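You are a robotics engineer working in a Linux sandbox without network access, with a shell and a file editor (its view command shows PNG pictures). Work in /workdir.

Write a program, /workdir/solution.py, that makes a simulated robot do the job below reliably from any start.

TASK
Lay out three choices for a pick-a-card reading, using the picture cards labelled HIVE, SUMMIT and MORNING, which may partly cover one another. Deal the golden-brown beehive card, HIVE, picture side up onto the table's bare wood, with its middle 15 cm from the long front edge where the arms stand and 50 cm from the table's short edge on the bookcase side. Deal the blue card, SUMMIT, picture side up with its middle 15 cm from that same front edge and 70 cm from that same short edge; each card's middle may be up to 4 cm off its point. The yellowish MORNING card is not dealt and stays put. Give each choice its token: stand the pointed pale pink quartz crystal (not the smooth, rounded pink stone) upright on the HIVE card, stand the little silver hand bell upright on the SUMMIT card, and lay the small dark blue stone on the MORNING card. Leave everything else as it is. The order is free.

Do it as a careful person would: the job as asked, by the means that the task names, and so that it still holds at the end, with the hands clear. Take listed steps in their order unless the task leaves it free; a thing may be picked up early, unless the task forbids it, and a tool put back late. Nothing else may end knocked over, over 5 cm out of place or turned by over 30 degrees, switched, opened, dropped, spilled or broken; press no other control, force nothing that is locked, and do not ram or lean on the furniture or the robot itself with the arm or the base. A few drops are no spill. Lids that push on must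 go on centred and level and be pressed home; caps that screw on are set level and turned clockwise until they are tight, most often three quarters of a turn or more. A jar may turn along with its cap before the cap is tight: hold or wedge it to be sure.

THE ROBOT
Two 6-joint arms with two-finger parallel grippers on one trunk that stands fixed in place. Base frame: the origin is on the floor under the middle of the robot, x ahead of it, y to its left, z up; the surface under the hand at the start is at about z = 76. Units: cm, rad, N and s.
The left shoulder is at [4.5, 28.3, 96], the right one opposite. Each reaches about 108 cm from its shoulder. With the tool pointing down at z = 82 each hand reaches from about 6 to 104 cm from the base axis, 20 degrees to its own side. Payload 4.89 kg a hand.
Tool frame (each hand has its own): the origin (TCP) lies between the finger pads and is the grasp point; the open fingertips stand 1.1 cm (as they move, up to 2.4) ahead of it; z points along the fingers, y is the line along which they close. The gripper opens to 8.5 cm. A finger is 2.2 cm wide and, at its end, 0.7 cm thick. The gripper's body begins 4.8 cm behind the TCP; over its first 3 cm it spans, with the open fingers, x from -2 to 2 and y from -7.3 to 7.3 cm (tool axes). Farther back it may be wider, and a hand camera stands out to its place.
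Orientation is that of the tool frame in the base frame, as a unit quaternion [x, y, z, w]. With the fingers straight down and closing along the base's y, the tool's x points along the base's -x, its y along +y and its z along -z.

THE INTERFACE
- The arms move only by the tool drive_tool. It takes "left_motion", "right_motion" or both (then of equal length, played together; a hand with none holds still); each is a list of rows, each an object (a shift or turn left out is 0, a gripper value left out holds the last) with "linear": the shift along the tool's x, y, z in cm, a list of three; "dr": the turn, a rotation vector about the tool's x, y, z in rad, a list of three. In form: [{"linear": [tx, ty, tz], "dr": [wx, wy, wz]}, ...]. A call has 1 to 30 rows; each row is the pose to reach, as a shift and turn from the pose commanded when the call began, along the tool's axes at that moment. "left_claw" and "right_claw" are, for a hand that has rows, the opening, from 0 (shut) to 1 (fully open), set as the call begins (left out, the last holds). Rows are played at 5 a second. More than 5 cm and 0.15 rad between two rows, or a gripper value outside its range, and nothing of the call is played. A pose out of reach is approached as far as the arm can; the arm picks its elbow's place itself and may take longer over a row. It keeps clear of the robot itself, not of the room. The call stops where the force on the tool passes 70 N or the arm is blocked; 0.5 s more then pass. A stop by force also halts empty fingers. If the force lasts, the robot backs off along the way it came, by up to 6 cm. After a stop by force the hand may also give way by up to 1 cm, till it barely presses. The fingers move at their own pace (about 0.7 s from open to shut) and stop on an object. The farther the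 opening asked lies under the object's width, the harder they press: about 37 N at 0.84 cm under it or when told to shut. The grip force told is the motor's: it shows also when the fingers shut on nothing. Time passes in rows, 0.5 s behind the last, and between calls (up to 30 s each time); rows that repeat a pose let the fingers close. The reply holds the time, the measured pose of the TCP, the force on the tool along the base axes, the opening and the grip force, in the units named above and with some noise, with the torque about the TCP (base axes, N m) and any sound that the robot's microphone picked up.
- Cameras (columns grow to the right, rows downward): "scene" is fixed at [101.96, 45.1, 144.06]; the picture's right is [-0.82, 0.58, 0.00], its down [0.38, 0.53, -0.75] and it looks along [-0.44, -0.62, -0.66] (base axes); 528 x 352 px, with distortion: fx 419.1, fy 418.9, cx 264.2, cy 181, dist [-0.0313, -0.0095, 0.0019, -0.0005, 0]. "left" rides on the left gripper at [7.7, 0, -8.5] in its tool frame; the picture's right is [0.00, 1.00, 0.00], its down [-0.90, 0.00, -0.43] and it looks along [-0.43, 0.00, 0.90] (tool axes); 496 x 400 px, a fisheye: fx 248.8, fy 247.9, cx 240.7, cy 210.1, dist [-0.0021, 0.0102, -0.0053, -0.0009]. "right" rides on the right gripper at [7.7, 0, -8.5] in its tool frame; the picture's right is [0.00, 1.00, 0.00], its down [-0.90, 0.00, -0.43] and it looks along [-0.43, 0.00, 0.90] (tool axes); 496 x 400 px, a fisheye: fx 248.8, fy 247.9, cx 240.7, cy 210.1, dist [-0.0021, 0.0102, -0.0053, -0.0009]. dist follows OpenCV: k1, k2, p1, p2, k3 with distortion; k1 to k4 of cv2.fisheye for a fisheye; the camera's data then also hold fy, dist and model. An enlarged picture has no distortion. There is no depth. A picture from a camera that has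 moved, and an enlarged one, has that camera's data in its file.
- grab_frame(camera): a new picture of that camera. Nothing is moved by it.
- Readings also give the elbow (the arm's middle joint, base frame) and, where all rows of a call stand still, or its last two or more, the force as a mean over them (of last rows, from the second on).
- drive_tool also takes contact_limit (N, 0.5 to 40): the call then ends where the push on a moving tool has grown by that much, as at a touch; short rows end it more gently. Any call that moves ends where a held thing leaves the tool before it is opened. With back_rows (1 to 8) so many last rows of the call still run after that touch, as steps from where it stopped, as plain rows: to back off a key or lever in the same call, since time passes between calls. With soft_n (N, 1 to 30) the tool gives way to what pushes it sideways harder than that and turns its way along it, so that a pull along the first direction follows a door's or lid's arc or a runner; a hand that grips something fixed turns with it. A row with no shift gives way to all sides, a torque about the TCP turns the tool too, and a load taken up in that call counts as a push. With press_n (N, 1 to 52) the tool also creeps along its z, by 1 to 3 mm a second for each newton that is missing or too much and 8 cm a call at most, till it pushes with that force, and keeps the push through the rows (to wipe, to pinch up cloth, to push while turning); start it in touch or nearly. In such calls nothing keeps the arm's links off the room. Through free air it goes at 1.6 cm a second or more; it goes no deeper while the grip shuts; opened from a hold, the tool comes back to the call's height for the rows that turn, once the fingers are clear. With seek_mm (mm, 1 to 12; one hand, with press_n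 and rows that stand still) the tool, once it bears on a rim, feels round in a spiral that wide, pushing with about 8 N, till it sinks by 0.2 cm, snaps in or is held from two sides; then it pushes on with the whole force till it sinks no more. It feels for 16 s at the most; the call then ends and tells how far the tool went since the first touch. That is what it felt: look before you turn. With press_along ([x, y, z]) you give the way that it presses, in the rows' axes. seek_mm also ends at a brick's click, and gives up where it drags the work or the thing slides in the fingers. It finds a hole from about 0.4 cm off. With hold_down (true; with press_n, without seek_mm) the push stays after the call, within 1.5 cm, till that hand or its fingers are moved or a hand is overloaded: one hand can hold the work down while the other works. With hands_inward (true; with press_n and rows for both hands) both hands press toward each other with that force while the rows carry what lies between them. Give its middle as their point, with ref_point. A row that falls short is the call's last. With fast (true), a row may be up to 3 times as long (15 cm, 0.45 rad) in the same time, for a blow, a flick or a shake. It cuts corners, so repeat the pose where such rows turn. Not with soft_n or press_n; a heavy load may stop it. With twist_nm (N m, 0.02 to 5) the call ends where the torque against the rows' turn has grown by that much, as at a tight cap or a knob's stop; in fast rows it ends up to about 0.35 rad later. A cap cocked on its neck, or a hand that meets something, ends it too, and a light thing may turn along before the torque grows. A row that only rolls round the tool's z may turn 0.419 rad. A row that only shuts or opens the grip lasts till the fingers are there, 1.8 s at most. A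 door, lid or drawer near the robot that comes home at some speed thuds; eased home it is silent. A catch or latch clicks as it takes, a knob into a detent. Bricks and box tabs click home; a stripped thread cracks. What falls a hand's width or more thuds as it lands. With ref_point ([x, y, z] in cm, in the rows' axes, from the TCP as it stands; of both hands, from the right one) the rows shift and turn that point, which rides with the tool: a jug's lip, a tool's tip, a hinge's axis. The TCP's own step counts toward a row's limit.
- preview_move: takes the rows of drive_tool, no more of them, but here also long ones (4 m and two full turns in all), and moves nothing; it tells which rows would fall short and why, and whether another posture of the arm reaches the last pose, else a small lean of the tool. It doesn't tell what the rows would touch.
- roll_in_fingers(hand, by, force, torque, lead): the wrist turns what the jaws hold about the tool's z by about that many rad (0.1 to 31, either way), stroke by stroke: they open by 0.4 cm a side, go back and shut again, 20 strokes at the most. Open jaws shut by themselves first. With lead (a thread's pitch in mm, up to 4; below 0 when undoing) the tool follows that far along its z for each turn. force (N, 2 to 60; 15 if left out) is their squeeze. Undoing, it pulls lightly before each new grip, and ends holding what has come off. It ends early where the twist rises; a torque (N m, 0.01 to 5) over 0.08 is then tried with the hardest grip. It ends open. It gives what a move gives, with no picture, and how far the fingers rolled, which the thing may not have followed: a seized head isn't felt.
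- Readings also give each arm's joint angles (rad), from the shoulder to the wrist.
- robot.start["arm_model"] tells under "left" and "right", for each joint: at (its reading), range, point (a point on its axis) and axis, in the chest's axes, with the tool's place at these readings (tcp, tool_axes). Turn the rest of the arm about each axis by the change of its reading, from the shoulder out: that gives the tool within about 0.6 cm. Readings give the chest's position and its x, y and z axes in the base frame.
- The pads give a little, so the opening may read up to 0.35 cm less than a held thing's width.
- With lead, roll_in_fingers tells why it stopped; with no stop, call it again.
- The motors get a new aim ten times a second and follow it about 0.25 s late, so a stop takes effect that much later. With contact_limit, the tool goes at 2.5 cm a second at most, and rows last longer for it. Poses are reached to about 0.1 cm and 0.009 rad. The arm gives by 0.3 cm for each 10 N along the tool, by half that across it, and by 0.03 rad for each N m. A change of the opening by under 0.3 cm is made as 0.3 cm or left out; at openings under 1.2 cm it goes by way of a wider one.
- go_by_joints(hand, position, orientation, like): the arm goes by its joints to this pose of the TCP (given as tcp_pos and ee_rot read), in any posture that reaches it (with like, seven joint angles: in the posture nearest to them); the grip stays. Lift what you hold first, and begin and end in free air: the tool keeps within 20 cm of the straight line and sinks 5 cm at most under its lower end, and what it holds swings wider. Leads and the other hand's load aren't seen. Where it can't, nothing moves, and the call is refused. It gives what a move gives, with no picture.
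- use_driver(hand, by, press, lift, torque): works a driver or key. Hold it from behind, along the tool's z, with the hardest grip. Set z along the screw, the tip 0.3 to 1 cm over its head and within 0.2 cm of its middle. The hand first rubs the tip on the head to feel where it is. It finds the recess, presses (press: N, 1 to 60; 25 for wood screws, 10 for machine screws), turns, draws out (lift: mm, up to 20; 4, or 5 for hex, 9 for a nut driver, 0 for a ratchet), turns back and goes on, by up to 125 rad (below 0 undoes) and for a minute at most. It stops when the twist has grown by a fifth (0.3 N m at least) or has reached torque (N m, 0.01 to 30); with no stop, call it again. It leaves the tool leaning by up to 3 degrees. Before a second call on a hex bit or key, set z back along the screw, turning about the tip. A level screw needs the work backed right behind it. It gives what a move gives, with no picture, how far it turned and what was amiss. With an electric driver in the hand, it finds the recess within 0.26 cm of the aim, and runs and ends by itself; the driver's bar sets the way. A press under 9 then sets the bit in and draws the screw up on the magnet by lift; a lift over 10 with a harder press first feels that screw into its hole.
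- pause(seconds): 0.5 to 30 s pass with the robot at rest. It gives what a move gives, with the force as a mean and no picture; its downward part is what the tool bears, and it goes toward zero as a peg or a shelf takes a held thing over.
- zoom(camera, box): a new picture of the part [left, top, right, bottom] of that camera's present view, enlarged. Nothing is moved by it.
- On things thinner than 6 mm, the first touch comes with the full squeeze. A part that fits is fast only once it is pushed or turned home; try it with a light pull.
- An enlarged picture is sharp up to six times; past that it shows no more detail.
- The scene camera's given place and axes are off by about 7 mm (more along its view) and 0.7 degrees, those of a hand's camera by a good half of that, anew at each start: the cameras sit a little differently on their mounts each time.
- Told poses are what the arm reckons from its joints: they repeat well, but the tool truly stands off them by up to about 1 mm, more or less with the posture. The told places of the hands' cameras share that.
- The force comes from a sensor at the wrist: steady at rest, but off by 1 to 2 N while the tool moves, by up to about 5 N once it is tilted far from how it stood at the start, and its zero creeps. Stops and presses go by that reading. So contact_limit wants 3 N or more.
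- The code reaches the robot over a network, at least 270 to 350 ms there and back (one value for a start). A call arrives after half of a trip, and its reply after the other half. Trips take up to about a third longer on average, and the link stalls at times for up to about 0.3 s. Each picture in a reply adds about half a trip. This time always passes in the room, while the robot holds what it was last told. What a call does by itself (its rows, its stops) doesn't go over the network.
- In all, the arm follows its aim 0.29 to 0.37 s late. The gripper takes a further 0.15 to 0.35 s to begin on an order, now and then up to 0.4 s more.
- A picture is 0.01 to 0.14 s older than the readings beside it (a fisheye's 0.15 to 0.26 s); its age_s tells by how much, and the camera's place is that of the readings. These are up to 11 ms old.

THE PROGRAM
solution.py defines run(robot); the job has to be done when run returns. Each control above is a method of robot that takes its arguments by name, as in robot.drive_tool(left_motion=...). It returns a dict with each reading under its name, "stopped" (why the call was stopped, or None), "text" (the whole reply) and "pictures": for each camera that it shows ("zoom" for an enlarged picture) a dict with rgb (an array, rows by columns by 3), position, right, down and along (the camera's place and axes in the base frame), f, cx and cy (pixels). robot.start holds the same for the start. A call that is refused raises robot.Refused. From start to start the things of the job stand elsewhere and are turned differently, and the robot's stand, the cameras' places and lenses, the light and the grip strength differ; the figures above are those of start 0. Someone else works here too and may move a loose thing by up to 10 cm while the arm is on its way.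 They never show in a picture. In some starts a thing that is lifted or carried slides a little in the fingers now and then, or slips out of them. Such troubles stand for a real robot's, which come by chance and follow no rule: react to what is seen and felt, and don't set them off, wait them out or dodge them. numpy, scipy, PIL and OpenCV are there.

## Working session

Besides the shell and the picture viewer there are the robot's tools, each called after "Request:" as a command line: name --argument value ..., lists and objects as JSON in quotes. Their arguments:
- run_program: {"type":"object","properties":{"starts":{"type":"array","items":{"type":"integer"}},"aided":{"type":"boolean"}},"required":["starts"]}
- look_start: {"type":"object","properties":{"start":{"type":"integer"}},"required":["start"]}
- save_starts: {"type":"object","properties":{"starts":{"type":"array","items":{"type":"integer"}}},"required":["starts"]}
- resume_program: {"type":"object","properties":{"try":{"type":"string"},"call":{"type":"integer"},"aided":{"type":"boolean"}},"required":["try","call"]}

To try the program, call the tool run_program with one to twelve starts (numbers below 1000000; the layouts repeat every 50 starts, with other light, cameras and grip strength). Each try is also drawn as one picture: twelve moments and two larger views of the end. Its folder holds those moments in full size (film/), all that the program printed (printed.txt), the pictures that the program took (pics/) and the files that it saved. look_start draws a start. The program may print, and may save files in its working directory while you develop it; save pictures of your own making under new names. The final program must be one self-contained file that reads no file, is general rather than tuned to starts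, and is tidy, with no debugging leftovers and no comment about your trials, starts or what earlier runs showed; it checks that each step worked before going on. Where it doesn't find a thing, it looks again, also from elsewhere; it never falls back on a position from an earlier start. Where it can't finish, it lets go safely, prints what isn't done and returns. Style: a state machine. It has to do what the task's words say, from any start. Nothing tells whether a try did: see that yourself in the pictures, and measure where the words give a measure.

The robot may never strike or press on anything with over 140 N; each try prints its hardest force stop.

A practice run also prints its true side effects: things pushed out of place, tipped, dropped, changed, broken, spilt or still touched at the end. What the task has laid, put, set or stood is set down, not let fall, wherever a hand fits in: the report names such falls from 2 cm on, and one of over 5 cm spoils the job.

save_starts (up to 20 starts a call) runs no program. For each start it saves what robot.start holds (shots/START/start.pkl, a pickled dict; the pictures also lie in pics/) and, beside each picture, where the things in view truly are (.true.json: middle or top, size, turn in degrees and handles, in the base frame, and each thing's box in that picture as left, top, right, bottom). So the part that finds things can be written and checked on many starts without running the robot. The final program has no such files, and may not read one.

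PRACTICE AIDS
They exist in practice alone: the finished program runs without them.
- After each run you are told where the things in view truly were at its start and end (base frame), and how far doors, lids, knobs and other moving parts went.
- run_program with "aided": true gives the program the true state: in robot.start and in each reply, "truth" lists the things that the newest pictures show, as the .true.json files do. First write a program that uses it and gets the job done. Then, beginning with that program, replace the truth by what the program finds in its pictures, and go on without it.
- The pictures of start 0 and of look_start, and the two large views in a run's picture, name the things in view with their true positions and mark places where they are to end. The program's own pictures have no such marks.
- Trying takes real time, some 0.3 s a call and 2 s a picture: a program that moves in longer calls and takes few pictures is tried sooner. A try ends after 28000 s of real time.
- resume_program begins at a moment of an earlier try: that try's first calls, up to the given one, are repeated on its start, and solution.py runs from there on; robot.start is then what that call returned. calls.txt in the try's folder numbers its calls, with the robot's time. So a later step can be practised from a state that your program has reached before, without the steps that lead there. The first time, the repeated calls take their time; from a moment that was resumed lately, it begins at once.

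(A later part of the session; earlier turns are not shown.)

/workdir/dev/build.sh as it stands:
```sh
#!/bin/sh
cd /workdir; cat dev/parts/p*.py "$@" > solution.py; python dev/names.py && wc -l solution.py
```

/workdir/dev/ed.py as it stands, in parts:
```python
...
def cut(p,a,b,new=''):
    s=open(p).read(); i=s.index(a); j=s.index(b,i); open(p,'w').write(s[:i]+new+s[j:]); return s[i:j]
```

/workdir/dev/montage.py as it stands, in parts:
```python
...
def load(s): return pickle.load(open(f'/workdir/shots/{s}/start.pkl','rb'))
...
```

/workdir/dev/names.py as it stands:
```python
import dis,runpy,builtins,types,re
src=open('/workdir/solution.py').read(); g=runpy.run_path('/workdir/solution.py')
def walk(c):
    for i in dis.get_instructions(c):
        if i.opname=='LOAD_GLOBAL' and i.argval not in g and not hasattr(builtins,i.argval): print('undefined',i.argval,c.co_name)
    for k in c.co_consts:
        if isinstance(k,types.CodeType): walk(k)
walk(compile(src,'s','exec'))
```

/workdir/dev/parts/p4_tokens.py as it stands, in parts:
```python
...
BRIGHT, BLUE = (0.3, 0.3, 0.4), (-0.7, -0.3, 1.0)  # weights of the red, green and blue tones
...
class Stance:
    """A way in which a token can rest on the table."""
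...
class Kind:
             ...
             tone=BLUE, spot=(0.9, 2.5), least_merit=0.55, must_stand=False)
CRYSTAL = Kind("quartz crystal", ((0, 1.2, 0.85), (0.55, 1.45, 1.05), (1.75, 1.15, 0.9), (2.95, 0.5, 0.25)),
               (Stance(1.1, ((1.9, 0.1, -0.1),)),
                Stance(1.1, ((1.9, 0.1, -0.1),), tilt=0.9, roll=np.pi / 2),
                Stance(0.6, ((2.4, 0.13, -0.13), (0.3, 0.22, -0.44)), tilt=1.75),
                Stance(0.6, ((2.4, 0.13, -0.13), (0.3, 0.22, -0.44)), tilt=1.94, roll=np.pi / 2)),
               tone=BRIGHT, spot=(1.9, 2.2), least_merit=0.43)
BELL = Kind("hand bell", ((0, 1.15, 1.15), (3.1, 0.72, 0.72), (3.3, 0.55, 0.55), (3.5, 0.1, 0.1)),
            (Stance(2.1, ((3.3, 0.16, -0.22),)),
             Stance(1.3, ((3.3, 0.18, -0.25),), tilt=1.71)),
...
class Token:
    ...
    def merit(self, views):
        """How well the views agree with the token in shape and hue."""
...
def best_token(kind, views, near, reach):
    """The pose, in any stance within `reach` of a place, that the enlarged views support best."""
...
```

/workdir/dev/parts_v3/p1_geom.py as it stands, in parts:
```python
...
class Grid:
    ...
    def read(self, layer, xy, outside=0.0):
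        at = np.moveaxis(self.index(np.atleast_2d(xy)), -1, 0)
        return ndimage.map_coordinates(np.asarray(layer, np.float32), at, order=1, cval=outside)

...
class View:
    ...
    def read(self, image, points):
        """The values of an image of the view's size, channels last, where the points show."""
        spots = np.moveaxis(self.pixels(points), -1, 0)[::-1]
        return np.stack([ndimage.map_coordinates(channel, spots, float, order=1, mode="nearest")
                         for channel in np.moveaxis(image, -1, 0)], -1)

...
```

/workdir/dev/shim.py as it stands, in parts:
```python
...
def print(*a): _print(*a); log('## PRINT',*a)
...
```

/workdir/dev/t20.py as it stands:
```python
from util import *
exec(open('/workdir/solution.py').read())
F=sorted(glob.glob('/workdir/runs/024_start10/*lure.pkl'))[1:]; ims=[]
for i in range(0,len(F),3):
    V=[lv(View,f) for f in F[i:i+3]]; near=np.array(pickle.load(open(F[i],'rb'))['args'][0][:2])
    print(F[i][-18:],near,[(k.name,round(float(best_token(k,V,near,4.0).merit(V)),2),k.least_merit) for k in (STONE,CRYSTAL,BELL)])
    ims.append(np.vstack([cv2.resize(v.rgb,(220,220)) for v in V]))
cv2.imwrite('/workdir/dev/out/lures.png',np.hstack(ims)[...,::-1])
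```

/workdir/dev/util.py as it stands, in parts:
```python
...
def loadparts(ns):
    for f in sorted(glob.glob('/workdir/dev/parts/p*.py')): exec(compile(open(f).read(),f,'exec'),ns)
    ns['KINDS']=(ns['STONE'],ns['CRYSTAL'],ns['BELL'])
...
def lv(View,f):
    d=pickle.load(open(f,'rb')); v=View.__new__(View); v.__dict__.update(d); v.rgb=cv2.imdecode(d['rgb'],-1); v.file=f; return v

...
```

View /workdir/dev/o.png

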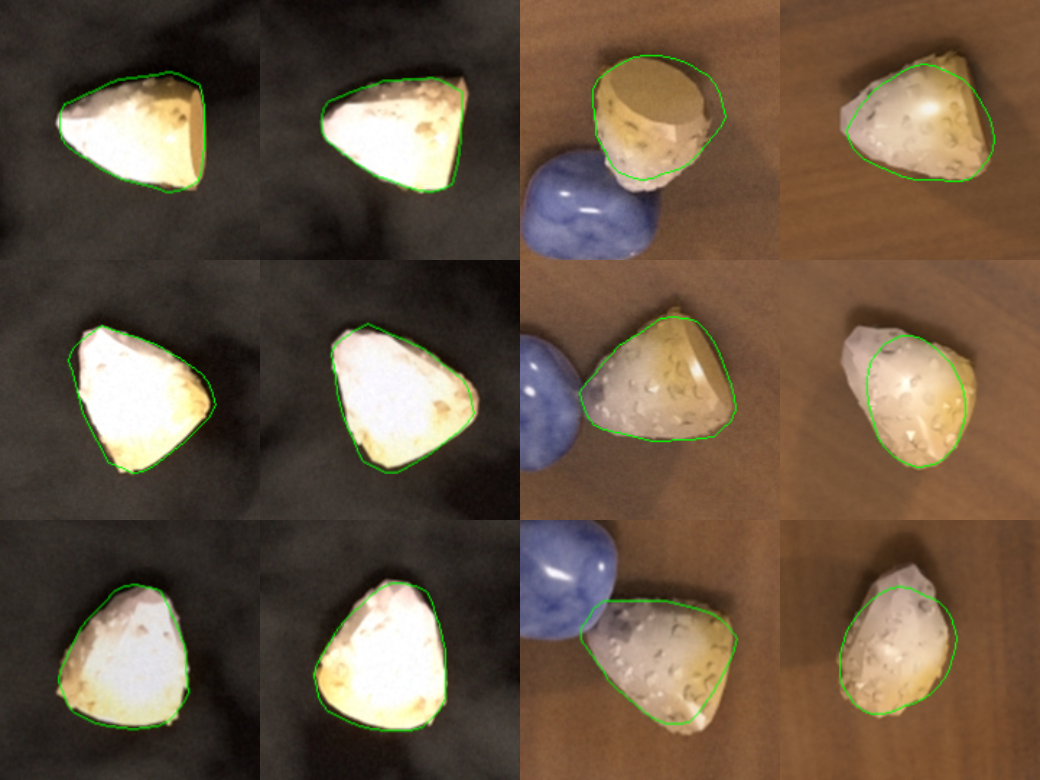

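```bash
cd /workdir/dev; python - <<'E'
from ed import *
cut('parts/p4_tokens.py','CRYSTAL = Kind(','BELL = Kind(','''CRYSTAL = Kind("quartz crystal", ((0, 1.2, 0.85), (0.55, 1.45, 1.05), (1.75, 1.15, 0.9), (2.95, 0.5, 0.25)),
               (Stance(1.1, ((1.9, 0.1, -0.1),)),
                Stance(1.1, ((1.9, 0.1, -0.1),), tilt=0.9, roll=np.pi / 2),
                Stance(0.6, ((2.4, 0.13, -0.13), (0.3, 0.22, -0.44)), tilt=1.5, roll=1.0),
                Stance(0.6, ((2.4, 0.13, -0.13), (0.3, 0.22, -0.44)), tilt=1.75),
                Stance(0.6, ((2.4, 0.13, -0.13), (0.3, 0.22, -0.44)), tilt=1.94, roll=np.pi / 2)),
               tone=BRIGHT, spot=(1.9, 2.2), least_merit=0.43)
''')
E
cat > t28.py <<'E'
from util import *
from multiprocessing import Pool
import re,collections
loadparts(globals()); cv2.setNumThreads(1)
S=[]
for d in sorted(glob.glob('/workdir/runs/029_*')):
    for n,t in re.findall(r'## DROP crystal (\d+) \[.*?\] tilt (\d+)',open(d+'/log.txt').read()): S.append((d,int(n),int(t)))
def one(a):
    d,n,t=a; F=[f'{d}/v{m:04d}_re_crystal.pkl' for m in (n-4,n-2,n)]; V=[lv(View,f) for f in F]
    k=best_token(CRYSTAL,V,pickle.load(open(F[0],'rb'))['args'][0][:2],4.0); return (t//6*6,k.stance.tilt),round(float(k.merit(V)),2)
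if __name__=='__main__':
    R=collections.defaultdict(list)
    for k,m in Pool(2).map(one,S,1): R[k].append(m)
    for k in sorted(R): print(k,len(R[k]),sorted(R[k])[:4])
E
(OMP_NUM_THREADS=1 python t28.py; OMP_NUM_THREADS=1 python t26.py 2>&1 | sed 's/np.float64//g' | grep -v "CHG ('027_start604.*74.3")
```

```text
(0, 0.0) 16 [0.71, 0.73, 0.74, 0.76]
(84, 1.5) 2 [0.65, 0.71]
(96, 1.75) 95 [0.45, 0.5, 0.6, 0.62]
(102, 1.75) 2 [0.58, 0.75]
(108, 1.5) 1 [0.62]
(108, 1.75) 1 [0.66]
(108, 1.94) 2 [0.72, 0.74]
(114, 1.94) 1 [0.58]
Still running in the background as job /tmp/bash_jobs.1000/0586d00f90f1 (pid 6936).
```

```bash
tail -n +9 /tmp/bash_jobs.1000/0586d00f90f1/stdout; cd /workdir; dev/build.sh; awk 'length>120' solution.py; python -m pyflakes solution.py 2>&1 | head; grep -n "#" solution.py | cut -c1-150 | grep -v -- "-----"; grep -n "open(\|pickle\|truth\|print" solution.py
```

```text
381
CHG ('018_start13/v0248', (0.0, (0.11)), (1.75, (0.71)), array([105.3, -27.9]))
neg [((0.39), 0.0, (0.39), [89.9, -40.0]), ((0.38), 0.9, (0.07), [86.6, -34.1]), ((0.37), 0.0, (0.37), [89.2, -3.4]), ((0.37), 0.0, (0.37), [84.0, 1.6]), ((0.36), 0.9, (0.33), [89.6, -38.2]), ((0.36), 0.9, (-0.26), [81.5, -29.1]), ((0.36), 0.0, (0.25), [86.6, 19.6]), ((0.35), 0.9, (0.33), [84.6, -40.0])]
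pos [((0.44), 1.75, '016_start2/v0357', [85.6, -15.7]), ((0.47), 1.94, '014_start7/v0228', [56.7, 11.6]), ((0.47), 1.94, '016_start7/v0397', [47.5, -25.1]), ((0.54), 1.75, '015_start10/v0206', [45.4, 25.9]), ((0.55), 0.0, '014_start75/v0222', [55.1, 19.9]), ((0.55), 0.0, '014_start75/v0234', [55.2, 20.0]), ((0.57), 1.75, '025_start73/v0192', [60.1, 0.6]), ((0.58), 1.75, '016_start7/v0339', [47.3, -25.0]), ((0.58), 1.94, '016_start7/v0368', [45.0, -25.5]), ((0.59), 0.0, '016_start2/v0597', [55.4, 19.6])]
1317 solution.py
python3.13: No module named pyflakes
100:# Boxes (half size in x, y from, y to, z from, z to) that enclose one side of the open gripper.
102:HUE_FIRST = np.eye(3) - 0.24  # mixes tones so that brightness counts for less than hue
116:        self.centre = np.array([picture["cx"], picture["cy"]]) - 0.5  # counted from the first pixel's middle
286:        self.corner = np.array([front, left]) @ self.axes  # the front corner on the bookcase side
337:# The cards' faces in patches of about 1 cm, one hex digit each for red, green and blue.
381:    axes: np.ndarray  # columns: along its long side, along its short side, out of its face
461:BRIGHT, BLUE = (0.3, 0.3, 0.4), (-0.7, -0.3, 1.0)  # weights of the red, green and blue tones
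468:    grip_at: float  # how far from its foot it is gripped
469:    hues: tuple  # of parts of it: how far from its foot, its red and its blue tone less the green one
470:    tilt: float = 0.0  # of its axis
471:    roll: float = 0.0  # about its axis
477:    sections: tuple  # of its body: height, half length, half width
479:    tone: tuple  # by which it stands out from afar
480:    spot: tuple  # height and width of the part that stands out
481:    least_merit: float  # of a fit that is believed
483:    ring: tuple = ()  # height and radius of a ring on top
510:    xy: np.ndarray  # of the point where it is gripped
511:    yaw: float  # of the way in which its body is longest across, or of its ring
613:CLEAR_Z = TABLE_Z + 30  # over everything that stands on the table
616:TIP_AHEAD = 2.4  # of the TCP, with the fingers less than half open
618:WRIST_ROLL = 2.8  # either way from the plane in which the arm bends
802:RIGHTING_LEANS = np.array([-1.1, 0.6])  # swinging from one to the other sets a lying token upright
803:RIGHTING_POINT = (12, 95)  # from the front edge and the bookcase side: open wood before the right arm
804:RIGHTING_INSET = 9.0  # from the cloth, so that the lowered wrist stays short of what stands on it
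805:# Balls (x, y, z, radius, in tool axes) that fill the fingers, and also the gripper, the camera and the wrist.
935:CLOSE_SEARCH, WIDE_SEARCH = 4.0, 11.0  # radii
944:        self.expected = {}  # by name, where a thing should be
999:                    self.expected.setdefault(other, card.xy)  # one not yet seen may lie under this one
1039:ATTEMPTS = 8  # at one step, in one round
1040:ROUNDS = 5  # through all steps; the last one only checks
1075:    point: tuple  # from the front edge, from the short edge on the bookcase side
1121:# HIVE waits aside till SUMMIT has passed, and the stone leaves the wood before the cards are dealt.
1135:        self.missed_at = None  # where the look from just above a thing last failed to show it
1200:            # Pressed where it overlaps others, a card would take them along.
1223:        # Slowly at first, so that the fingers follow the card down from whatever it lay on.
1254:        self.failed_grips.append((tcp, axes))  # until it is felt to hold
1153:                print(f"{state.name}: {trouble}")
1301:            print(f"While withdrawing: {trouble}")
1312:        print("Not done, or not seen to be: " + "; ".join(undone) + "." if undone else "The reading is laid out.")
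```

```bash
cd /workdir/dev; python t20.py
```

```text
/v0324_le_lure.pkl [68.  59.9] [('blue stone', 0.31, 0.55), ('quartz crystal', 0.34, 0.43), ('hand bell', 0.32, 0.3)]
/v0331_re_lure.pkl [67.5 46. ] [('blue stone', 0.44, 0.55), ('quartz crystal', 0.13, 0.43), ('hand bell', 0.17, 0.3)]
/v0338_le_lure.pkl [67.5 46. ] [('blue stone', 0.48, 0.55), ('quartz crystal', 0.17, 0.43), ('hand bell', 0.15, 0.3)]
/v0345_re_lure.pkl [82.7 19.6] [('blue stone', 0.11, 0.55), ('quartz crystal', 0.36, 0.43), ('hand bell', 0.17, 0.3)]
/v0352_le_lure.pkl [82.7 19.6] [('blue stone', 0.04, 0.55), ('quartz crystal', 0.25, 0.43), ('hand bell', 0.16, 0.3)]
```

Request:
run_program --starts '[30,31,32,33,34,35,36,37,38,39,40,41]'

```text
start 30: the program ran to its end; ended at 719 s after 260 calls; force stops 0; side effects: none; picture: runs/030_start30/film.png
truly, at the start (base frame, cm): hive card middle [84.6, 3.1, 76.8], its own corners [[76.4, 5.7, 77.1], [79.2, -3.5, 76.3], [92.8, 0.5, 76.4], [90.0, 9.8, 77.1]], 100% lying open; bare table edge top [48.5, -5.0, 76.0], turned -90.0 degrees; summit card middle [85.9, 2.3, 76.6], its own corners [[79.9, 8.5, 77.2], [82.3, -5.5, 76.1], [91.9, -3.8, 76.1], [89.4, 10.1, 77.1]], 100% lying open; quartz crystal middle [96.5, -25.2, 77.5], turned 72.0 degrees; hand bell middle [96.3, -31.7, 78.8], turned -66.0 degrees; blue stone middle [42.4, -24.9, 76.8], turned -37.0 degrees; morning card middle [87.0, 0.1, 76.1], its own corners [[79.1, 3.6, 76.0], [80.9, -6.0, 76.1], [94.8, -3.4, 76.0], [93.1, 6.1, 76.0]], 100% lying open; trust card middle [72.0, -47.6, 76.9], its own corners [[64.8, -42.9, 76.8], [65.0, -52.6, 76.8], [79.2, -52.3, 76.9], [79.0, -42.6, 76.9]], 100% lying open; moss card middle [72.0, -47.5, 76.8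], its own corners [[64.8, -42.8, 76.8], [65.0, -52.5, 76.8], [79.2, -52.2, 76.8], [79.0, -42.5, 76.8]], 100% lying open; ember card middle [71.9, -47.5, 76.5], its own corners [[64.7, -42.8, 76.4], [64.9, -52.5, 76.4], [79.1, -52.2, 76.5], [78.9, -42.5, 76.4]], 100% lying open; frost card middle [72.0, -47.5, 76.3], its own corners [[64.8, -42.7, 76.2], [65.0, -52.4, 76.2], [79.2, -52.2, 76.2], [79.0, -42.5, 76.2]], 100% lying open; lighter trigger middle [85.4, -43.5, 76.9], slid to -0.0 (shut 0.0, open 0.9); candle lighter middle [85.6, -46.3, 76.9], turned -90.0 degrees; marbled listen card middle [72.5, -61.5, 76.1], its own corners [[64.9, -57.4, 76.0], [65.9, -67.1, 76.0], [80.1, -65.6, 76.0], [79.0, -56.0, 76.0]], 100% lying open; candle snuffer middle [93.2, -58.4, 77.9], turned -88.0 degrees; marbled begin card middle [71.4, -9.1, 76.1], its own corners [[65.5, -2.9, 76.0], [63.4, -12.4, 76.0], [77.3, -15.4, 76.0], [79.3, -5.9, 76.1]], 100% lying open
truly, at the end (base frame, cm): hive card middle [50.4, 14.7, 76.0], its own corners [[42.2, 17.3, 76.0], [44.9, 8.0, 76.0], [58.6, 12.1, 76.0], [55.8, 21.4, 76.0]], 100% lying open; bare table edge top [48.5, -5.0, 76.0], turned -90.0 degrees; summit card middle [50.4, -5.3, 76.0], its own corners [[44.3, 0.8, 76.0], [46.9, -13.2, 76.0], [56.5, -11.4, 76.0], [53.8, 2.6, 76.0]], 100% lying open; quartz crystal middle [50.4, 14.9, 77.6], turned 72.0 degrees; hand bell middle [50.3, -5.2, 78.8], turned -61.0 degrees; blue stone middle [86.9, 0.0, 76.9], turned 3.0 degrees; morning card middle [86.8, 0.4, 76.0], its own corners [[78.9, 3.7, 76.0], [80.9, -5.8, 76.1], [94.8, -2.9, 76.0], [92.8, 6.6, 76.0]], 100% lying open; marbled listen card middle [72.5, -61.5, 76.1], its own corners [[64.9, -57.4, 76.0], [65.9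, -67.1, 76.0], [80.1, -65.6, 76.0], [79.0, -56.0, 76.0]], 100% lying open; renewal card middle [71.9, 49.9, 76.2], its own corners [[65.2, 55.3, 76.1], [64.5, 45.6, 76.1], [78.6, 44.5, 76.1], [79.4, 54.2, 76.1]], 100% lying open; pink stone middle [73.0, 49.9, 77.0], turned -74.0 degrees; bloom card middle [72.0, 49.9, 76.1], its own corners [[65.3, 55.3, 76.1], [64.5, 45.7, 76.1], [78.7, 44.5, 76.1], [79.5, 54.2, 76.1]], 100% lying open; trust card middle [72.0, -47.6, 76.9], its own corners [[64.8, -42.9, 76.8], [65.0, -52.6, 76.8], [79.2, -52.3, 76.9], [79.0, -42.6, 76.9]], 100% lying open; moss card middle [72.0, -47.5, 76.8], its own corners [[64.8, -42.8, 76.8], [65.0, -52.5, 76.8], [79.2, -52.2, 76.8], [79.0, -42.5, 76.8]], 100% lying open
truly, parts that move: lighter trigger slides from 0 (shut) to 9 (open) mm: -0 at the start, -0 to -0 on the way, -0 at the end
The reading is laid out.

start 31: the program ran to its end; ended at 706 s after 247 calls; force stops 0; side effects: none; picture: runs/030_start31/film.png
truly, at the start (base frame, cm): hive card middle [89.6, 13.1, 76.8], its own corners [[81.4, 15.7, 77.1], [84.2, 6.5, 76.3], [97.8, 10.5, 76.4], [95.0, 19.8, 77.1]], 100% lying open; bare table edge top [53.5, 5.0, 76.0], turned -90.0 degrees; summit card middle [90.9, 12.3, 76.6], its own corners [[84.9, 18.5, 77.2], [87.3, 4.5, 76.1], [96.9, 6.2, 76.1], [94.4, 20.1, 77.1]], 100% lying open; quartz crystal middle [91.7, -16.9, 77.5], turned -151.0 degrees; hand bell middle [84.1, -15.5, 78.8], turned 16.0 degrees; blue stone middle [54.8, -26.8, 76.8], turned 5.0 degrees; morning card middle [92.0, 10.1, 76.1], its own corners [[84.1, 13.6, 76.0], [85.9, 4.0, 76.1], [99.8, 6.6, 76.0], [98.1, 16.1, 76.0]], 100% lying open; trust card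 middle [77.0, -37.6, 76.9], its own corners [[69.8, -32.9, 76.8], [70.0, -42.6, 76.8], [84.2, -42.3, 76.9], [84.0, -32.6, 76.9]], 100% lying open; moss card middle [77.0, -37.5, 76.8], its own corners [[69.8, -32.8, 76.8], [70.0, -42.5, 76.8], [84.2, -42.2, 76.8], [84.0, -32.5, 76.8]], 100% lying open; gate card middle [77.0, -37.5, 76.7], its own corners [[69.9, -32.8, 76.6], [70.0, -42.5, 76.6], [84.2, -42.3, 76.6], [84.1, -32.6, 76.6]], 100% lying open; nest card middle [77.0, -37.5, 76.5], its own corners [[69.8, -32.8, 76.5], [70.0, -42.5, 76.5], [84.2, -42.2, 76.5], [84.0, -32.5, 76.5]], 100% lying open; ember card middle [76.9, -37.5, 76.5], its own corners [[69.7, -32.8, 76.4], [69.9, -42.5, 76.4], [84.1, -42.2, 76.5], [83.9, -32.5, 76.4]], 100% lying open; harvest card middle [77.0, -37.5, 76.1], its own corners [[69.8, -32.8, 76.1], [70.0, -42.5, 76.1], [84.2, -42.2, 76.1], [84.0, -32.5, 76.1]], 100% lying open; marbled begin card middle [76.4, 0.9, 76.1], its own corners [[70.5, 7.1, 76.0], [68.4, -2.4, 76.0], [82.3, -5.4, 76.0], [84.3, 4.1, 76.1]], 100% lying open; marbled breathe card middle [79.4, 2.3, 76.0], its own corners [[71.7, 6.1, 76.0], [73.1, -3.5, 76.0], [87.1, -1.5, 76.0], [85.7, 8.1, 76.0]], 100% lying open; lighter trigger middle [90.4, -33.5, 76.9], slid to -0.0 (shut 0.0, open 0.9)
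truly, at the end (base frame, cm): hive card middle [55.4, 24.9, 76.0], its own corners [[48.4, 29.9, 76.0], [48.1, 20.2, 76.0], [62.3, 19.8, 76.0], [62.6, 29.5, 76.0]], 100% lying open; bare table edge top [53.5, 5.0, 76.0], turned -90.0 degrees; summit card middle [55.4, 4.6, 76.0], its own corners [[47.8, 8.7, 76.0], [54.3, -3.9, 76.0], [62.9, 0.5, 76.0], [56.4, 13.1, 76.0]], 100% lying open; quartz crystal middle [55.5, 24.8, 77.6], turned -138.0 degrees; hand bell middle [55.2, 4.7, 78.8], turned 42.0 degrees; blue stone middle [91.8, 10.2, 76.9], turned 27.0 degrees; morning card middle [92.2, 10.0, 76.0], its own corners [[84.2, 13.2, 76.0], [86.3, 3.7, 76.1], [100.1, 6.7, 76.0], [98.1, 16.2, 76.0]], 100% lying open; renewal card middle [76.9, 59.9, 76.2], its own corners [[70.2, 65.3, 76.1], [69.5, 55.6, 76.1], [83.6, 54.5, 76.1], [84.4, 64.2, 76.1]], 100% lying open; bloom card middle [77.0, 59.9, 76.1], its own corners [[70.3, 65.3, 76.1], [69.6, 55.7, 76.1], [83.7, 54.5, 76.1], [84.5, 64.2, 76.1]], 100% lying open; pink stone middle [78.0, 59.9, 77.0], turned -74.0 degrees
truly, parts that move: lighter trigger slides from 0 (shut) to 9 (open) mm: -0 at the start, -0 to -0 on the way, -0 at the end
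The reading is laid out.

start 32: the program ran to its end; ended at 702 s after 254 calls; force stops 0; side effects: none; picture: runs/030_start32/film.png
truly, at the start (base frame, cm): hive card middle [84.6, 3.1, 76.8], its own corners [[76.4, 5.7, 77.1], [79.2, -3.5, 76.3], [92.8, 0.5, 76.4], [90.0, 9.8, 77.1]], 100% lying open; bare table edge top [48.5, -5.0, 76.0], turned -90.0 degrees; summit card middle [85.9, 2.3, 76.6], its own corners [[79.9, 8.5, 77.2], [82.3, -5.5, 76.1], [91.9, -3.8, 76.1], [89.4, 10.1, 77.1]], 100% lying open; quartz crystal middle [78.3, -34.7, 77.5], turned 7.0 degrees; hand bell middle [68.6, -23.2, 78.8], turned -5.0 degrees; blue stone middle [43.0, -21.3, 76.8], turned 88.0 degrees; morning card middle [87.0, 0.1, 76.1], its own corners [[79.1, 3.6, 76.0], [80.9, -6.0, 76.1], [94.8, -3.4, 76.0], [93.1, 6.1, 76.0]], 100% lying open; purple stone middle [72.5, 36.0, 77.0], turned 145.0 degrees; shelter card middle [71.4, 36.1, 76.2], its own corners [[64.0, 40.5, 76.1], [64.6, 30.8, 76.1], [78.8, 31.7, 76.1], [78.2, 41.4, 76.1]], 100% lying open; rain card middle [71.5, 35.9, 76.1], its own corners [[64.1, 40.3, 76.1], [64.7, 30.6, 76.1], [78.9, 31.6, 76.1], [78.2, 41.3, 76.1]], 100% lying open; bottle cap middle [90.1, 16.4, 83.5], turned -70.0 degrees; marbled begin card middle [71.4, -9.1, 76.1], its own corners [[65.5, -2.9, 76.0], [63.4, -12.4, 76.0], [77.3, -15.4, 76.0], [79.3, -5.9, 76.1]], 100% lying open; jasper chip middle [86.6, 14.7, 76.3], turned -70.0 degrees; mint oil bottle middle [90.1, 16.4, 80.0], turned -70.0 degrees; marbled breathe card middle [74.4, -7.7, 76.0], its own corners [[66.7, -3.9, 76.0], [68.1, -13.5, 76.0], [82.1, -11.5, 76.0], [80.7, -1.9, 76.0]], 100% lying open; bottle cap middle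 [92.2, 10.0, 83.5], turned -56.0 degrees
truly, at the end (base frame, cm): hive card middle [50.5, 14.6, 76.0], its own corners [[42.6, 18.0, 76.0], [44.4, 8.5, 76.0], [58.3, 11.1, 76.0], [56.5, 20.6, 76.0]], 100% lying open; bare table edge top [48.5, -5.0, 76.0], turned -90.0 degrees; summit card middle [50.3, -5.1, 76.0], its own corners [[41.8, -3.5, 76.0], [51.9, -13.5, 76.0], [58.7, -6.6, 76.0], [48.6, 3.4, 76.0]], 100% lying open; quartz crystal middle [50.4, 15.2, 77.6], turned 70.0 degrees; hand bell middle [50.2, -4.9, 78.8], turned 12.0 degrees; blue stone middle [86.9, 0.3, 76.9], turned 33.0 degrees; morning card middle [87.0, 0.1, 76.0], its own corners [[79.1, 3.6, 76.0], [80.9, -6.0, 76.1], [94.8, -3.4, 76.0], [93.1, 6.1, 76.0]], 100% lying open; marbled listen card middle [72.5, -61.5, 76.1], its own corners [[64.9, -57.4, 76.0], [65.9, -67.1, 76.0], [80.1, -65.6, 76.0], [79.0, -56.0, 76.0]], 100% lying open; trust card middle [72.0, -47.6, 76.9], its own corners [[64.8, -42.9, 76.8], [65.0, -52.6, 76.8], [79.2, -52.3, 76.9], [79.0, -42.6, 76.9]], 100% lying open; moss card middle [72.0, -47.5, 76.8], its own corners [[64.8, -42.8, 76.8], [65.0, -52.5, 76.8], [79.2, -52.2, 76.8], [79.0, -42.5, 76.8]], 100% lying open; renewal card middle [71.9, 49.9, 76.2], its own corners [[65.2, 55.3, 76.1], [64.5, 45.6, 76.1], [78.6, 44.5, 76.1], [79.4, 54.2, 76.1]], 100% lying open; gate card middle [72.0, -47.5, 76.7], its own corners [[64.9, -42.8, 76.6], [65.0, -52.5, 76.6], [79.2, -52.3, 76.6], [79.1, -42.6, 76.6]], 100% lying open; bloom card middle [72.0, 49.9, 76.1], its own corners [[65.3, 55.3, 76.1], [64.5, 45.7, 76.1], [78.7, 44.5, 76.1], [79.5, 54.2, 76.1]], 100% lying open; pink stone middle [73.0, 49.9, 77.0], turned -74.0 degrees; thaw card middle [72.0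, 49.9, 76.0], its own corners [[65.3, 55.4, 76.0], [64.5, 45.7, 76.0], [78.7, 44.5, 76.0], [79.5, 54.2, 76.0]], 100% lying open; nest card middle [72.0, -47.5, 76.5], its own corners [[64.8, -42.8, 76.5], [65.0, -52.5, 76.5], [79.2, -52.2, 76.5], [79.0, -42.5, 76.5]], 100% lying open
truly, parts that move: lighter trigger slides from 0 (shut) to 9 (open) mm: -0 at the start, -0 to -0 on the way, -0 at the end
The reading is laid out.

start 33: the program ran to its end; ended at 703 s after 249 calls; force stops 0; side effects: none; picture: runs/030_start33/film.png
truly, at the start (base frame, cm): hive card middle [89.6, 8.1, 76.8], its own corners [[81.4, 10.7, 77.1], [84.2, 1.5, 76.3], [97.8, 5.5, 76.4], [95.0, 14.8, 77.1]], 100% lying open; bare table edge top [53.5, 0.0, 76.0], turned -90.0 degrees; summit card middle [90.9, 7.3, 76.6], its own corners [[84.9, 13.5, 77.2], [87.3, -0.5, 76.1], [96.9, 1.2, 76.1], [94.4, 15.1, 77.1]], 100% lying open; quartz crystal middle [99.8, -31.0, 77.5], turned 124.0 degrees; hand bell middle [86.8, -22.1, 78.8], turned 14.0 degrees; blue stone middle [46.2, 2.3, 76.8], turned -37.0 degrees; morning card middle [92.0, 5.1, 76.1], its own corners [[84.1, 8.6, 76.0], [85.9, -1.0, 76.1], [99.8, 1.6, 76.0], [98.1, 11.1, 76.0]], 100% lying open; trust card middle [77.0, -42.6, 76.9], its own corners [[69.8, -37.9, 76.8], [70.0, -47.6, 76.8], [84.2, -47.3, 76.9], [84.0, -37.6, 76.9]], 100% lying open; moss card middle [77.0, -42.5, 76.8], its own corners [[69.8, -37.8, 76.8], [70.0, -47.5, 76.8], [84.2, -47.2, 76.8], [84.0, -37.5, 76.8]], 100% lying open; gate card middle [77.0, -42.5, 76.7], its own corners [[69.9, -37.8, 76.6], [70.0, -47.5, 76.6], [84.2, -47.3, 76.6], [84.1, -37.6, 76.6]], 100% lying open; ember card middle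 [76.9, -42.5, 76.5], its own corners [[69.7, -37.8, 76.4], [69.9, -47.5, 76.4], [84.1, -47.2, 76.5], [83.9, -37.5, 76.4]], 100% lying open; well card middle [77.0, -42.5, 76.4], its own corners [[69.9, -37.8, 76.3], [70.0, -47.5, 76.3], [84.2, -47.3, 76.3], [84.1, -37.6, 76.3]], 100% lying open; path card middle [77.0, -42.6, 76.3], its own corners [[69.8, -37.9, 76.3], [70.1, -47.6, 76.3], [84.3, -47.2, 76.3], [84.0, -37.5, 76.3]], 100% lying open; frost card middle [77.0, -42.5, 76.3], its own corners [[69.8, -37.7, 76.2], [70.0, -47.4, 76.2], [84.2, -47.2, 76.2], [84.0, -37.5, 76.2]], 100% lying open; harvest card middle [77.0, -42.5, 76.1], its own corners [[69.8, -37.8, 76.1], [70.0, -47.5, 76.1], [84.2, -47.2, 76.1], [84.0, -37.5, 76.1]], 100% lying open; patience card middle [77.0, -42.5, 76.0], its own corners [[69.9, -37.7, 76.0], [70.0, -47.4, 76.0], [84.2, -47.4, 76.0], [84.1, -37.7, 76.0]], 100% lying open
truly, at the end (base frame, cm): hive card middle [55.2, 19.7, 76.0], its own corners [[48.4, 24.9, 76.0], [47.9, 15.2, 76.0], [62.1, 14.5, 76.0], [62.6, 24.2, 76.0]], 100% lying open; bare table edge top [53.5, 0.0, 76.0], turned -90.0 degrees; summit card middle [55.2, -0.3, 76.0], its own corners [[47.6, 3.7, 76.0], [54.2, -8.9, 76.0], [62.8, -4.3, 76.0], [56.2, 8.2, 76.0]], 100% lying open; quartz crystal middle [55.3, 19.9, 77.6], turned -140.0 degrees; hand bell middle [55.0, -0.2, 78.8], turned 39.0 degrees; blue stone middle [92.2, 5.3, 76.9], turned 3.0 degrees; morning card middle [92.1, 5.2, 76.0], its own corners [[84.2, 8.6, 76.0], [86.0, -0.9, 76.1], [100.0, 1.8, 76.0], [98.2, 11.3, 76.0]], 100% lying open; renewal card middle [76.9, 54.9, 76.2], its own corners [[70.2, 60.3, 76.1], [69.5, 50.6, 76.1], [83.6, 49.5, 76.1], [84.4, 59.2, 76.1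]], 100% lying open; bloom card middle [77.0, 54.9, 76.1], its own corners [[70.3, 60.3, 76.1], [69.5, 50.7, 76.1], [83.7, 49.5, 76.1], [84.5, 59.2, 76.1]], 100% lying open; thaw card middle [77.0, 54.9, 76.0], its own corners [[70.3, 60.4, 76.0], [69.5, 50.7, 76.0], [83.7, 49.5, 76.0], [84.5, 59.2, 76.0]], 100% lying open; pink stone middle [78.0, 54.9, 77.0], turned -74.0 degrees; marbled listen card middle [77.5, -56.5, 76.1], its own corners [[69.9, -52.4, 76.0], [70.9, -62.1, 76.0], [85.1, -60.6, 76.0], [84.0, -51.0, 76.0]], 100% lying open
truly, parts that move: lighter trigger slides from 0 (shut) to 9 (open) mm: -0 at the start, -0 to -0 on the way, -0 at the end
The reading is laid out.

start 34: the program ran to its end; ended at 761 s after 271 calls; force stops 0; side effects: none; picture: runs/030_start34/film.png
truly, at the start (base frame, cm): hive card middle [89.6, 8.1, 76.8], its own corners [[81.4, 10.7, 77.1], [84.2, 1.5, 76.3], [97.8, 5.5, 76.4], [95.0, 14.8, 77.1]], 100% lying open; bare table edge top [53.5, 0.0, 76.0], turned -90.0 degrees; summit card middle [90.9, 7.3, 76.6], its own corners [[84.9, 13.5, 77.2], [87.3, -0.5, 76.1], [96.9, 1.2, 76.1], [94.4, 15.1, 77.1]], 100% lying open; quartz crystal middle [98.1, -31.4, 77.5], turned -90.0 degrees; hand bell middle [95.3, -21.6, 78.8], turned 129.0 degrees; blue stone middle [43.5, -23.7, 76.8], turned -31.0 degrees; morning card middle [92.0, 5.1, 76.1], its own corners [[84.1, 8.6, 76.0], [85.9, -1.0, 76.1], [99.8, 1.6, 76.0], [98.1, 11.1, 76.0]], 100% lying open; trust card middle [77.0, -42.6, 76.9], its own corners [[69.8, -37.9, 76.8], [70.0, -47.6, 76.8], [84.2, -47.3, 76.9], [84.0, -37.6, 76.9]], 100% lying open; moss card middle [77.0, -42.5, 76.8], its own corners [[69.8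, -37.8, 76.8], [70.0, -47.5, 76.8], [84.2, -47.2, 76.8], [84.0, -37.5, 76.8]], 100% lying open; breeze card middle [77.0, -42.5, 76.8], its own corners [[69.7, -37.9, 76.7], [70.0, -47.6, 76.7], [84.2, -47.2, 76.7], [83.9, -37.5, 76.7]], 100% lying open; orchard card middle [77.0, -42.5, 76.7], its own corners [[69.8, -37.8, 76.7], [70.0, -47.5, 76.7], [84.2, -47.2, 76.7], [84.0, -37.5, 76.7]], 100% lying open; frost card middle [77.0, -42.5, 76.3], its own corners [[69.8, -37.7, 76.2], [70.0, -47.4, 76.2], [84.2, -47.2, 76.2], [84.0, -37.5, 76.2]], 100% lying open; purple stone middle [77.5, 41.0, 77.0], turned 145.0 degrees; shelter card middle [76.4, 41.1, 76.2], its own corners [[69.0, 45.5, 76.1], [69.6, 35.8, 76.1], [83.8, 36.7, 76.1], [83.2, 46.4, 76.1]], 100% lying open; rain card middle [76.5, 40.9, 76.1], its own corners [[69.1, 45.3, 76.1], [69.7, 35.6, 76.1], [83.9, 36.6, 76.1], [83.2, 46.3, 76.1]], 100% lying open
truly, at the end (base frame, cm): hive card middle [55.5, 19.7, 76.0], its own corners [[48.1, 24.1, 76.0], [48.6, 14.5, 76.0], [62.8, 15.2, 76.0], [62.3, 24.9, 76.0]], 100% lying open; bare table edge top [53.5, 0.0, 76.0], turned -90.0 degrees; summit card middle [55.4, -0.4, 76.0], its own corners [[48.2, 4.3, 76.0], [53.6, -8.8, 76.0], [62.6, -5.1, 76.0], [57.2, 8.0, 76.0]], 100% lying open; quartz crystal middle [55.1, 19.6, 77.6], turned 28.0 degrees; hand bell middle [55.1, -0.4, 78.8], turned 73.0 degrees; blue stone middle [91.9, 5.0, 76.9], turned 14.0 degrees; morning card middle [92.0, 5.1, 76.0], its own corners [[84.1, 8.6, 76.0], [85.9, -1.0, 76.1], [99.8, 1.6, 76.0], [98.1, 11.1, 76.0]], 100% lying open; renewal card middle [76.9, 54.9, 76.2], its own corners [[70.2, 60.3, 76.1], [69.5, 50.6, 76.1], [83.6, 49.5, 76.1], [84.4, 59.2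, 76.1]], 100% lying open; bloom card middle [77.0, 54.9, 76.1], its own corners [[70.3, 60.3, 76.1], [69.5, 50.7, 76.1], [83.7, 49.5, 76.1], [84.5, 59.2, 76.1]], 100% lying open; thaw card middle [77.0, 54.9, 76.0], its own corners [[70.3, 60.4, 76.0], [69.5, 50.7, 76.0], [83.7, 49.5, 76.0], [84.5, 59.2, 76.0]], 100% lying open; pink stone middle [78.0, 54.9, 77.0], turned -74.0 degrees; marbled listen card middle [77.5, -56.5, 76.1], its own corners [[69.9, -52.4, 76.0], [70.9, -62.1, 76.0], [85.1, -60.6, 76.0], [84.0, -51.0, 76.0]], 100% lying open
truly, parts that move: lighter trigger slides from 0 (shut) to 9 (open) mm: -0 at the start, -0 to -0 on the way, -0 at the end
CARRY_TOKEN: the hand bell slipped
The reading is laid out.

start 35: the program ran to its end; ended at 699 s after 248 calls; force stops 0; side effects: none; picture: runs/030_start35/film.png
truly, at the start (base frame, cm): hive card middle [79.6, 8.1, 76.8], its own corners [[71.4, 10.7, 77.1], [74.2, 1.5, 76.3], [87.8, 5.6, 76.4], [85.0, 14.8, 77.1]], 100% lying open; bare table edge top [43.5, 0.0, 76.0], turned -90.0 degrees; summit card middle [80.9, 7.3, 76.6], its own corners [[74.9, 13.5, 77.2], [77.3, -0.5, 76.1], [86.9, 1.2, 76.1], [84.4, 15.2, 77.1]], 100% lying open; quartz crystal middle [91.8, -34.5, 77.5], turned -25.0 degrees; hand bell middle [77.6, -18.5, 78.8], turned -150.0 degrees; blue stone middle [56.0, -13.5, 76.8], turned 17.0 degrees; morning card middle [82.0, 5.1, 76.1], its own corners [[74.1, 8.6, 76.0], [75.9, -1.0, 76.1], [89.8, 1.6, 76.0], [88.1, 11.1, 76.0]], 100% lying open; trust card middle [67.0, -42.6, 76.9], its own corners [[59.8, -37.9, 76.8], [60.0, -47.5, 76.8], [74.2, -47.3, 76.9], [74.0, -37.6, 76.9]], 100% lying open; moss card middle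 [67.0, -42.5, 76.8], its own corners [[59.8, -37.8, 76.8], [60.0, -47.5, 76.8], [74.2, -47.2, 76.8], [74.0, -37.5, 76.8]], 100% lying open; breeze card middle [67.0, -42.5, 76.8], its own corners [[59.7, -37.9, 76.7], [60.0, -47.5, 76.7], [74.2, -47.1, 76.7], [73.9, -37.5, 76.7]], 100% lying open; ember card middle [66.9, -42.5, 76.5], its own corners [[59.8, -37.7, 76.4], [59.9, -47.4, 76.4], [74.1, -47.2, 76.5], [74.0, -37.5, 76.4]], 100% lying open; nest card middle [67.0, -42.5, 76.5], its own corners [[59.8, -37.8, 76.5], [60.0, -47.5, 76.5], [74.2, -47.2, 76.5], [74.0, -37.5, 76.5]], 100% lying open; frost card middle [67.0, -42.5, 76.3], its own corners [[59.8, -37.7, 76.2], [60.0, -47.4, 76.2], [74.2, -47.2, 76.2], [74.0, -37.5, 76.2]], 100% lying open; harvest card middle [67.0, -42.5, 76.1], its own corners [[59.8, -37.8, 76.1], [60.1, -47.5, 76.1], [74.2, -47.2, 76.1], [74.0, -37.5, 76.1]], 100% lying open; marbled begin card middle [66.4, -4.1, 76.1], its own corners [[60.5, 2.1, 76.0], [58.4, -7.4, 76.0], [72.3, -10.4, 76.0], [74.3, -0.9, 76.1]], 100% lying open; purple stone middle [67.5, 41.0, 77.0], turned 145.0 degrees
truly, at the end (base frame, cm): hive card middle [45.2, 19.9, 76.0], its own corners [[37.3, 23.3, 76.0], [39.2, 13.8, 76.0], [53.1, 16.5, 76.0], [51.3, 26.0, 76.0]], 100% lying open; bare table edge top [43.5, 0.0, 76.0], turned -90.0 degrees; summit card middle [45.3, -0.1, 76.0], its own corners [[37.1, 2.7, 76.0], [45.7, -8.7, 76.0], [53.4, -2.9, 76.0], [44.9, 8.5, 76.0]], 100% lying open; quartz crystal middle [45.3, 19.9, 77.6], turned 70.0 degrees; hand bell middle [45.2, -0.1, 78.8], turned -122.0 degrees; blue stone middle [81.9, 5.2, 76.9], turned 27.0 degrees; morning card middle [82.0, 5.1, 76.0], its own corners [[74.1, 8.6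, 76.0], [75.9, -0.9, 76.1], [89.8, 1.6, 76.0], [88.1, 11.2, 76.0]], 100% lying open; pink stone middle [68.0, 55.0, 77.0], turned -74.0 degrees; renewal card middle [66.9, 54.9, 76.2], its own corners [[60.2, 60.3, 76.1], [59.5, 50.6, 76.1], [73.6, 49.5, 76.1], [74.4, 59.2, 76.1]], 100% lying open; bloom card middle [67.0, 54.9, 76.1], its own corners [[60.3, 60.3, 76.1], [59.5, 50.7, 76.1], [73.7, 49.5, 76.1], [74.5, 59.2, 76.1]], 100% lying open; marbled listen card middle [67.5, -56.5, 76.1], its own corners [[59.9, -52.4, 76.0], [60.9, -62.1, 76.0], [75.1, -60.6, 76.0], [74.1, -50.9, 76.0]], 100% lying open; trust card middle [67.0, -42.6, 76.9], its own corners [[59.8, -37.9, 76.8], [60.0, -47.5, 76.8], [74.2, -47.3, 76.9], [74.0, -37.6, 76.9]], 100% lying open; moss card middle [67.0, -42.5, 76.8], its own corners [[59.8, -37.8, 76.8], [60.0, -47.5, 76.8], [74.2, -47.2, 76.8], [74.0, -37.5, 76.8]], 100% lying open; nest card middle [67.0, -42.5, 76.5], its own corners [[59.8, -37.8, 76.5], [60.0, -47.5, 76.5], [74.2, -47.2, 76.5], [74.0, -37.5, 76.5]], 100% lying open; ember card middle [66.9, -42.5, 76.5], its own corners [[59.8, -37.7, 76.4], [59.9, -47.4, 76.4], [74.1, -47.2, 76.5], [74.0, -37.5, 76.4]], 100% lying open; frost card middle [67.0, -42.5, 76.3], its own corners [[59.8, -37.7, 76.2], [60.0, -47.4, 76.2], [74.2, -47.2, 76.2], [74.0, -37.5, 76.2]], 100% lying open
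truly, parts that move: lighter trigger slides from 0 (shut) to 9 (open) mm: -0 at the start, -0 to -0 on the way, -0 at the end
The reading is laid out.

start 36: the program ran to its end; ended at 887 s after 312 calls; force stops 0; side effects: none; picture: runs/030_start36/film.png
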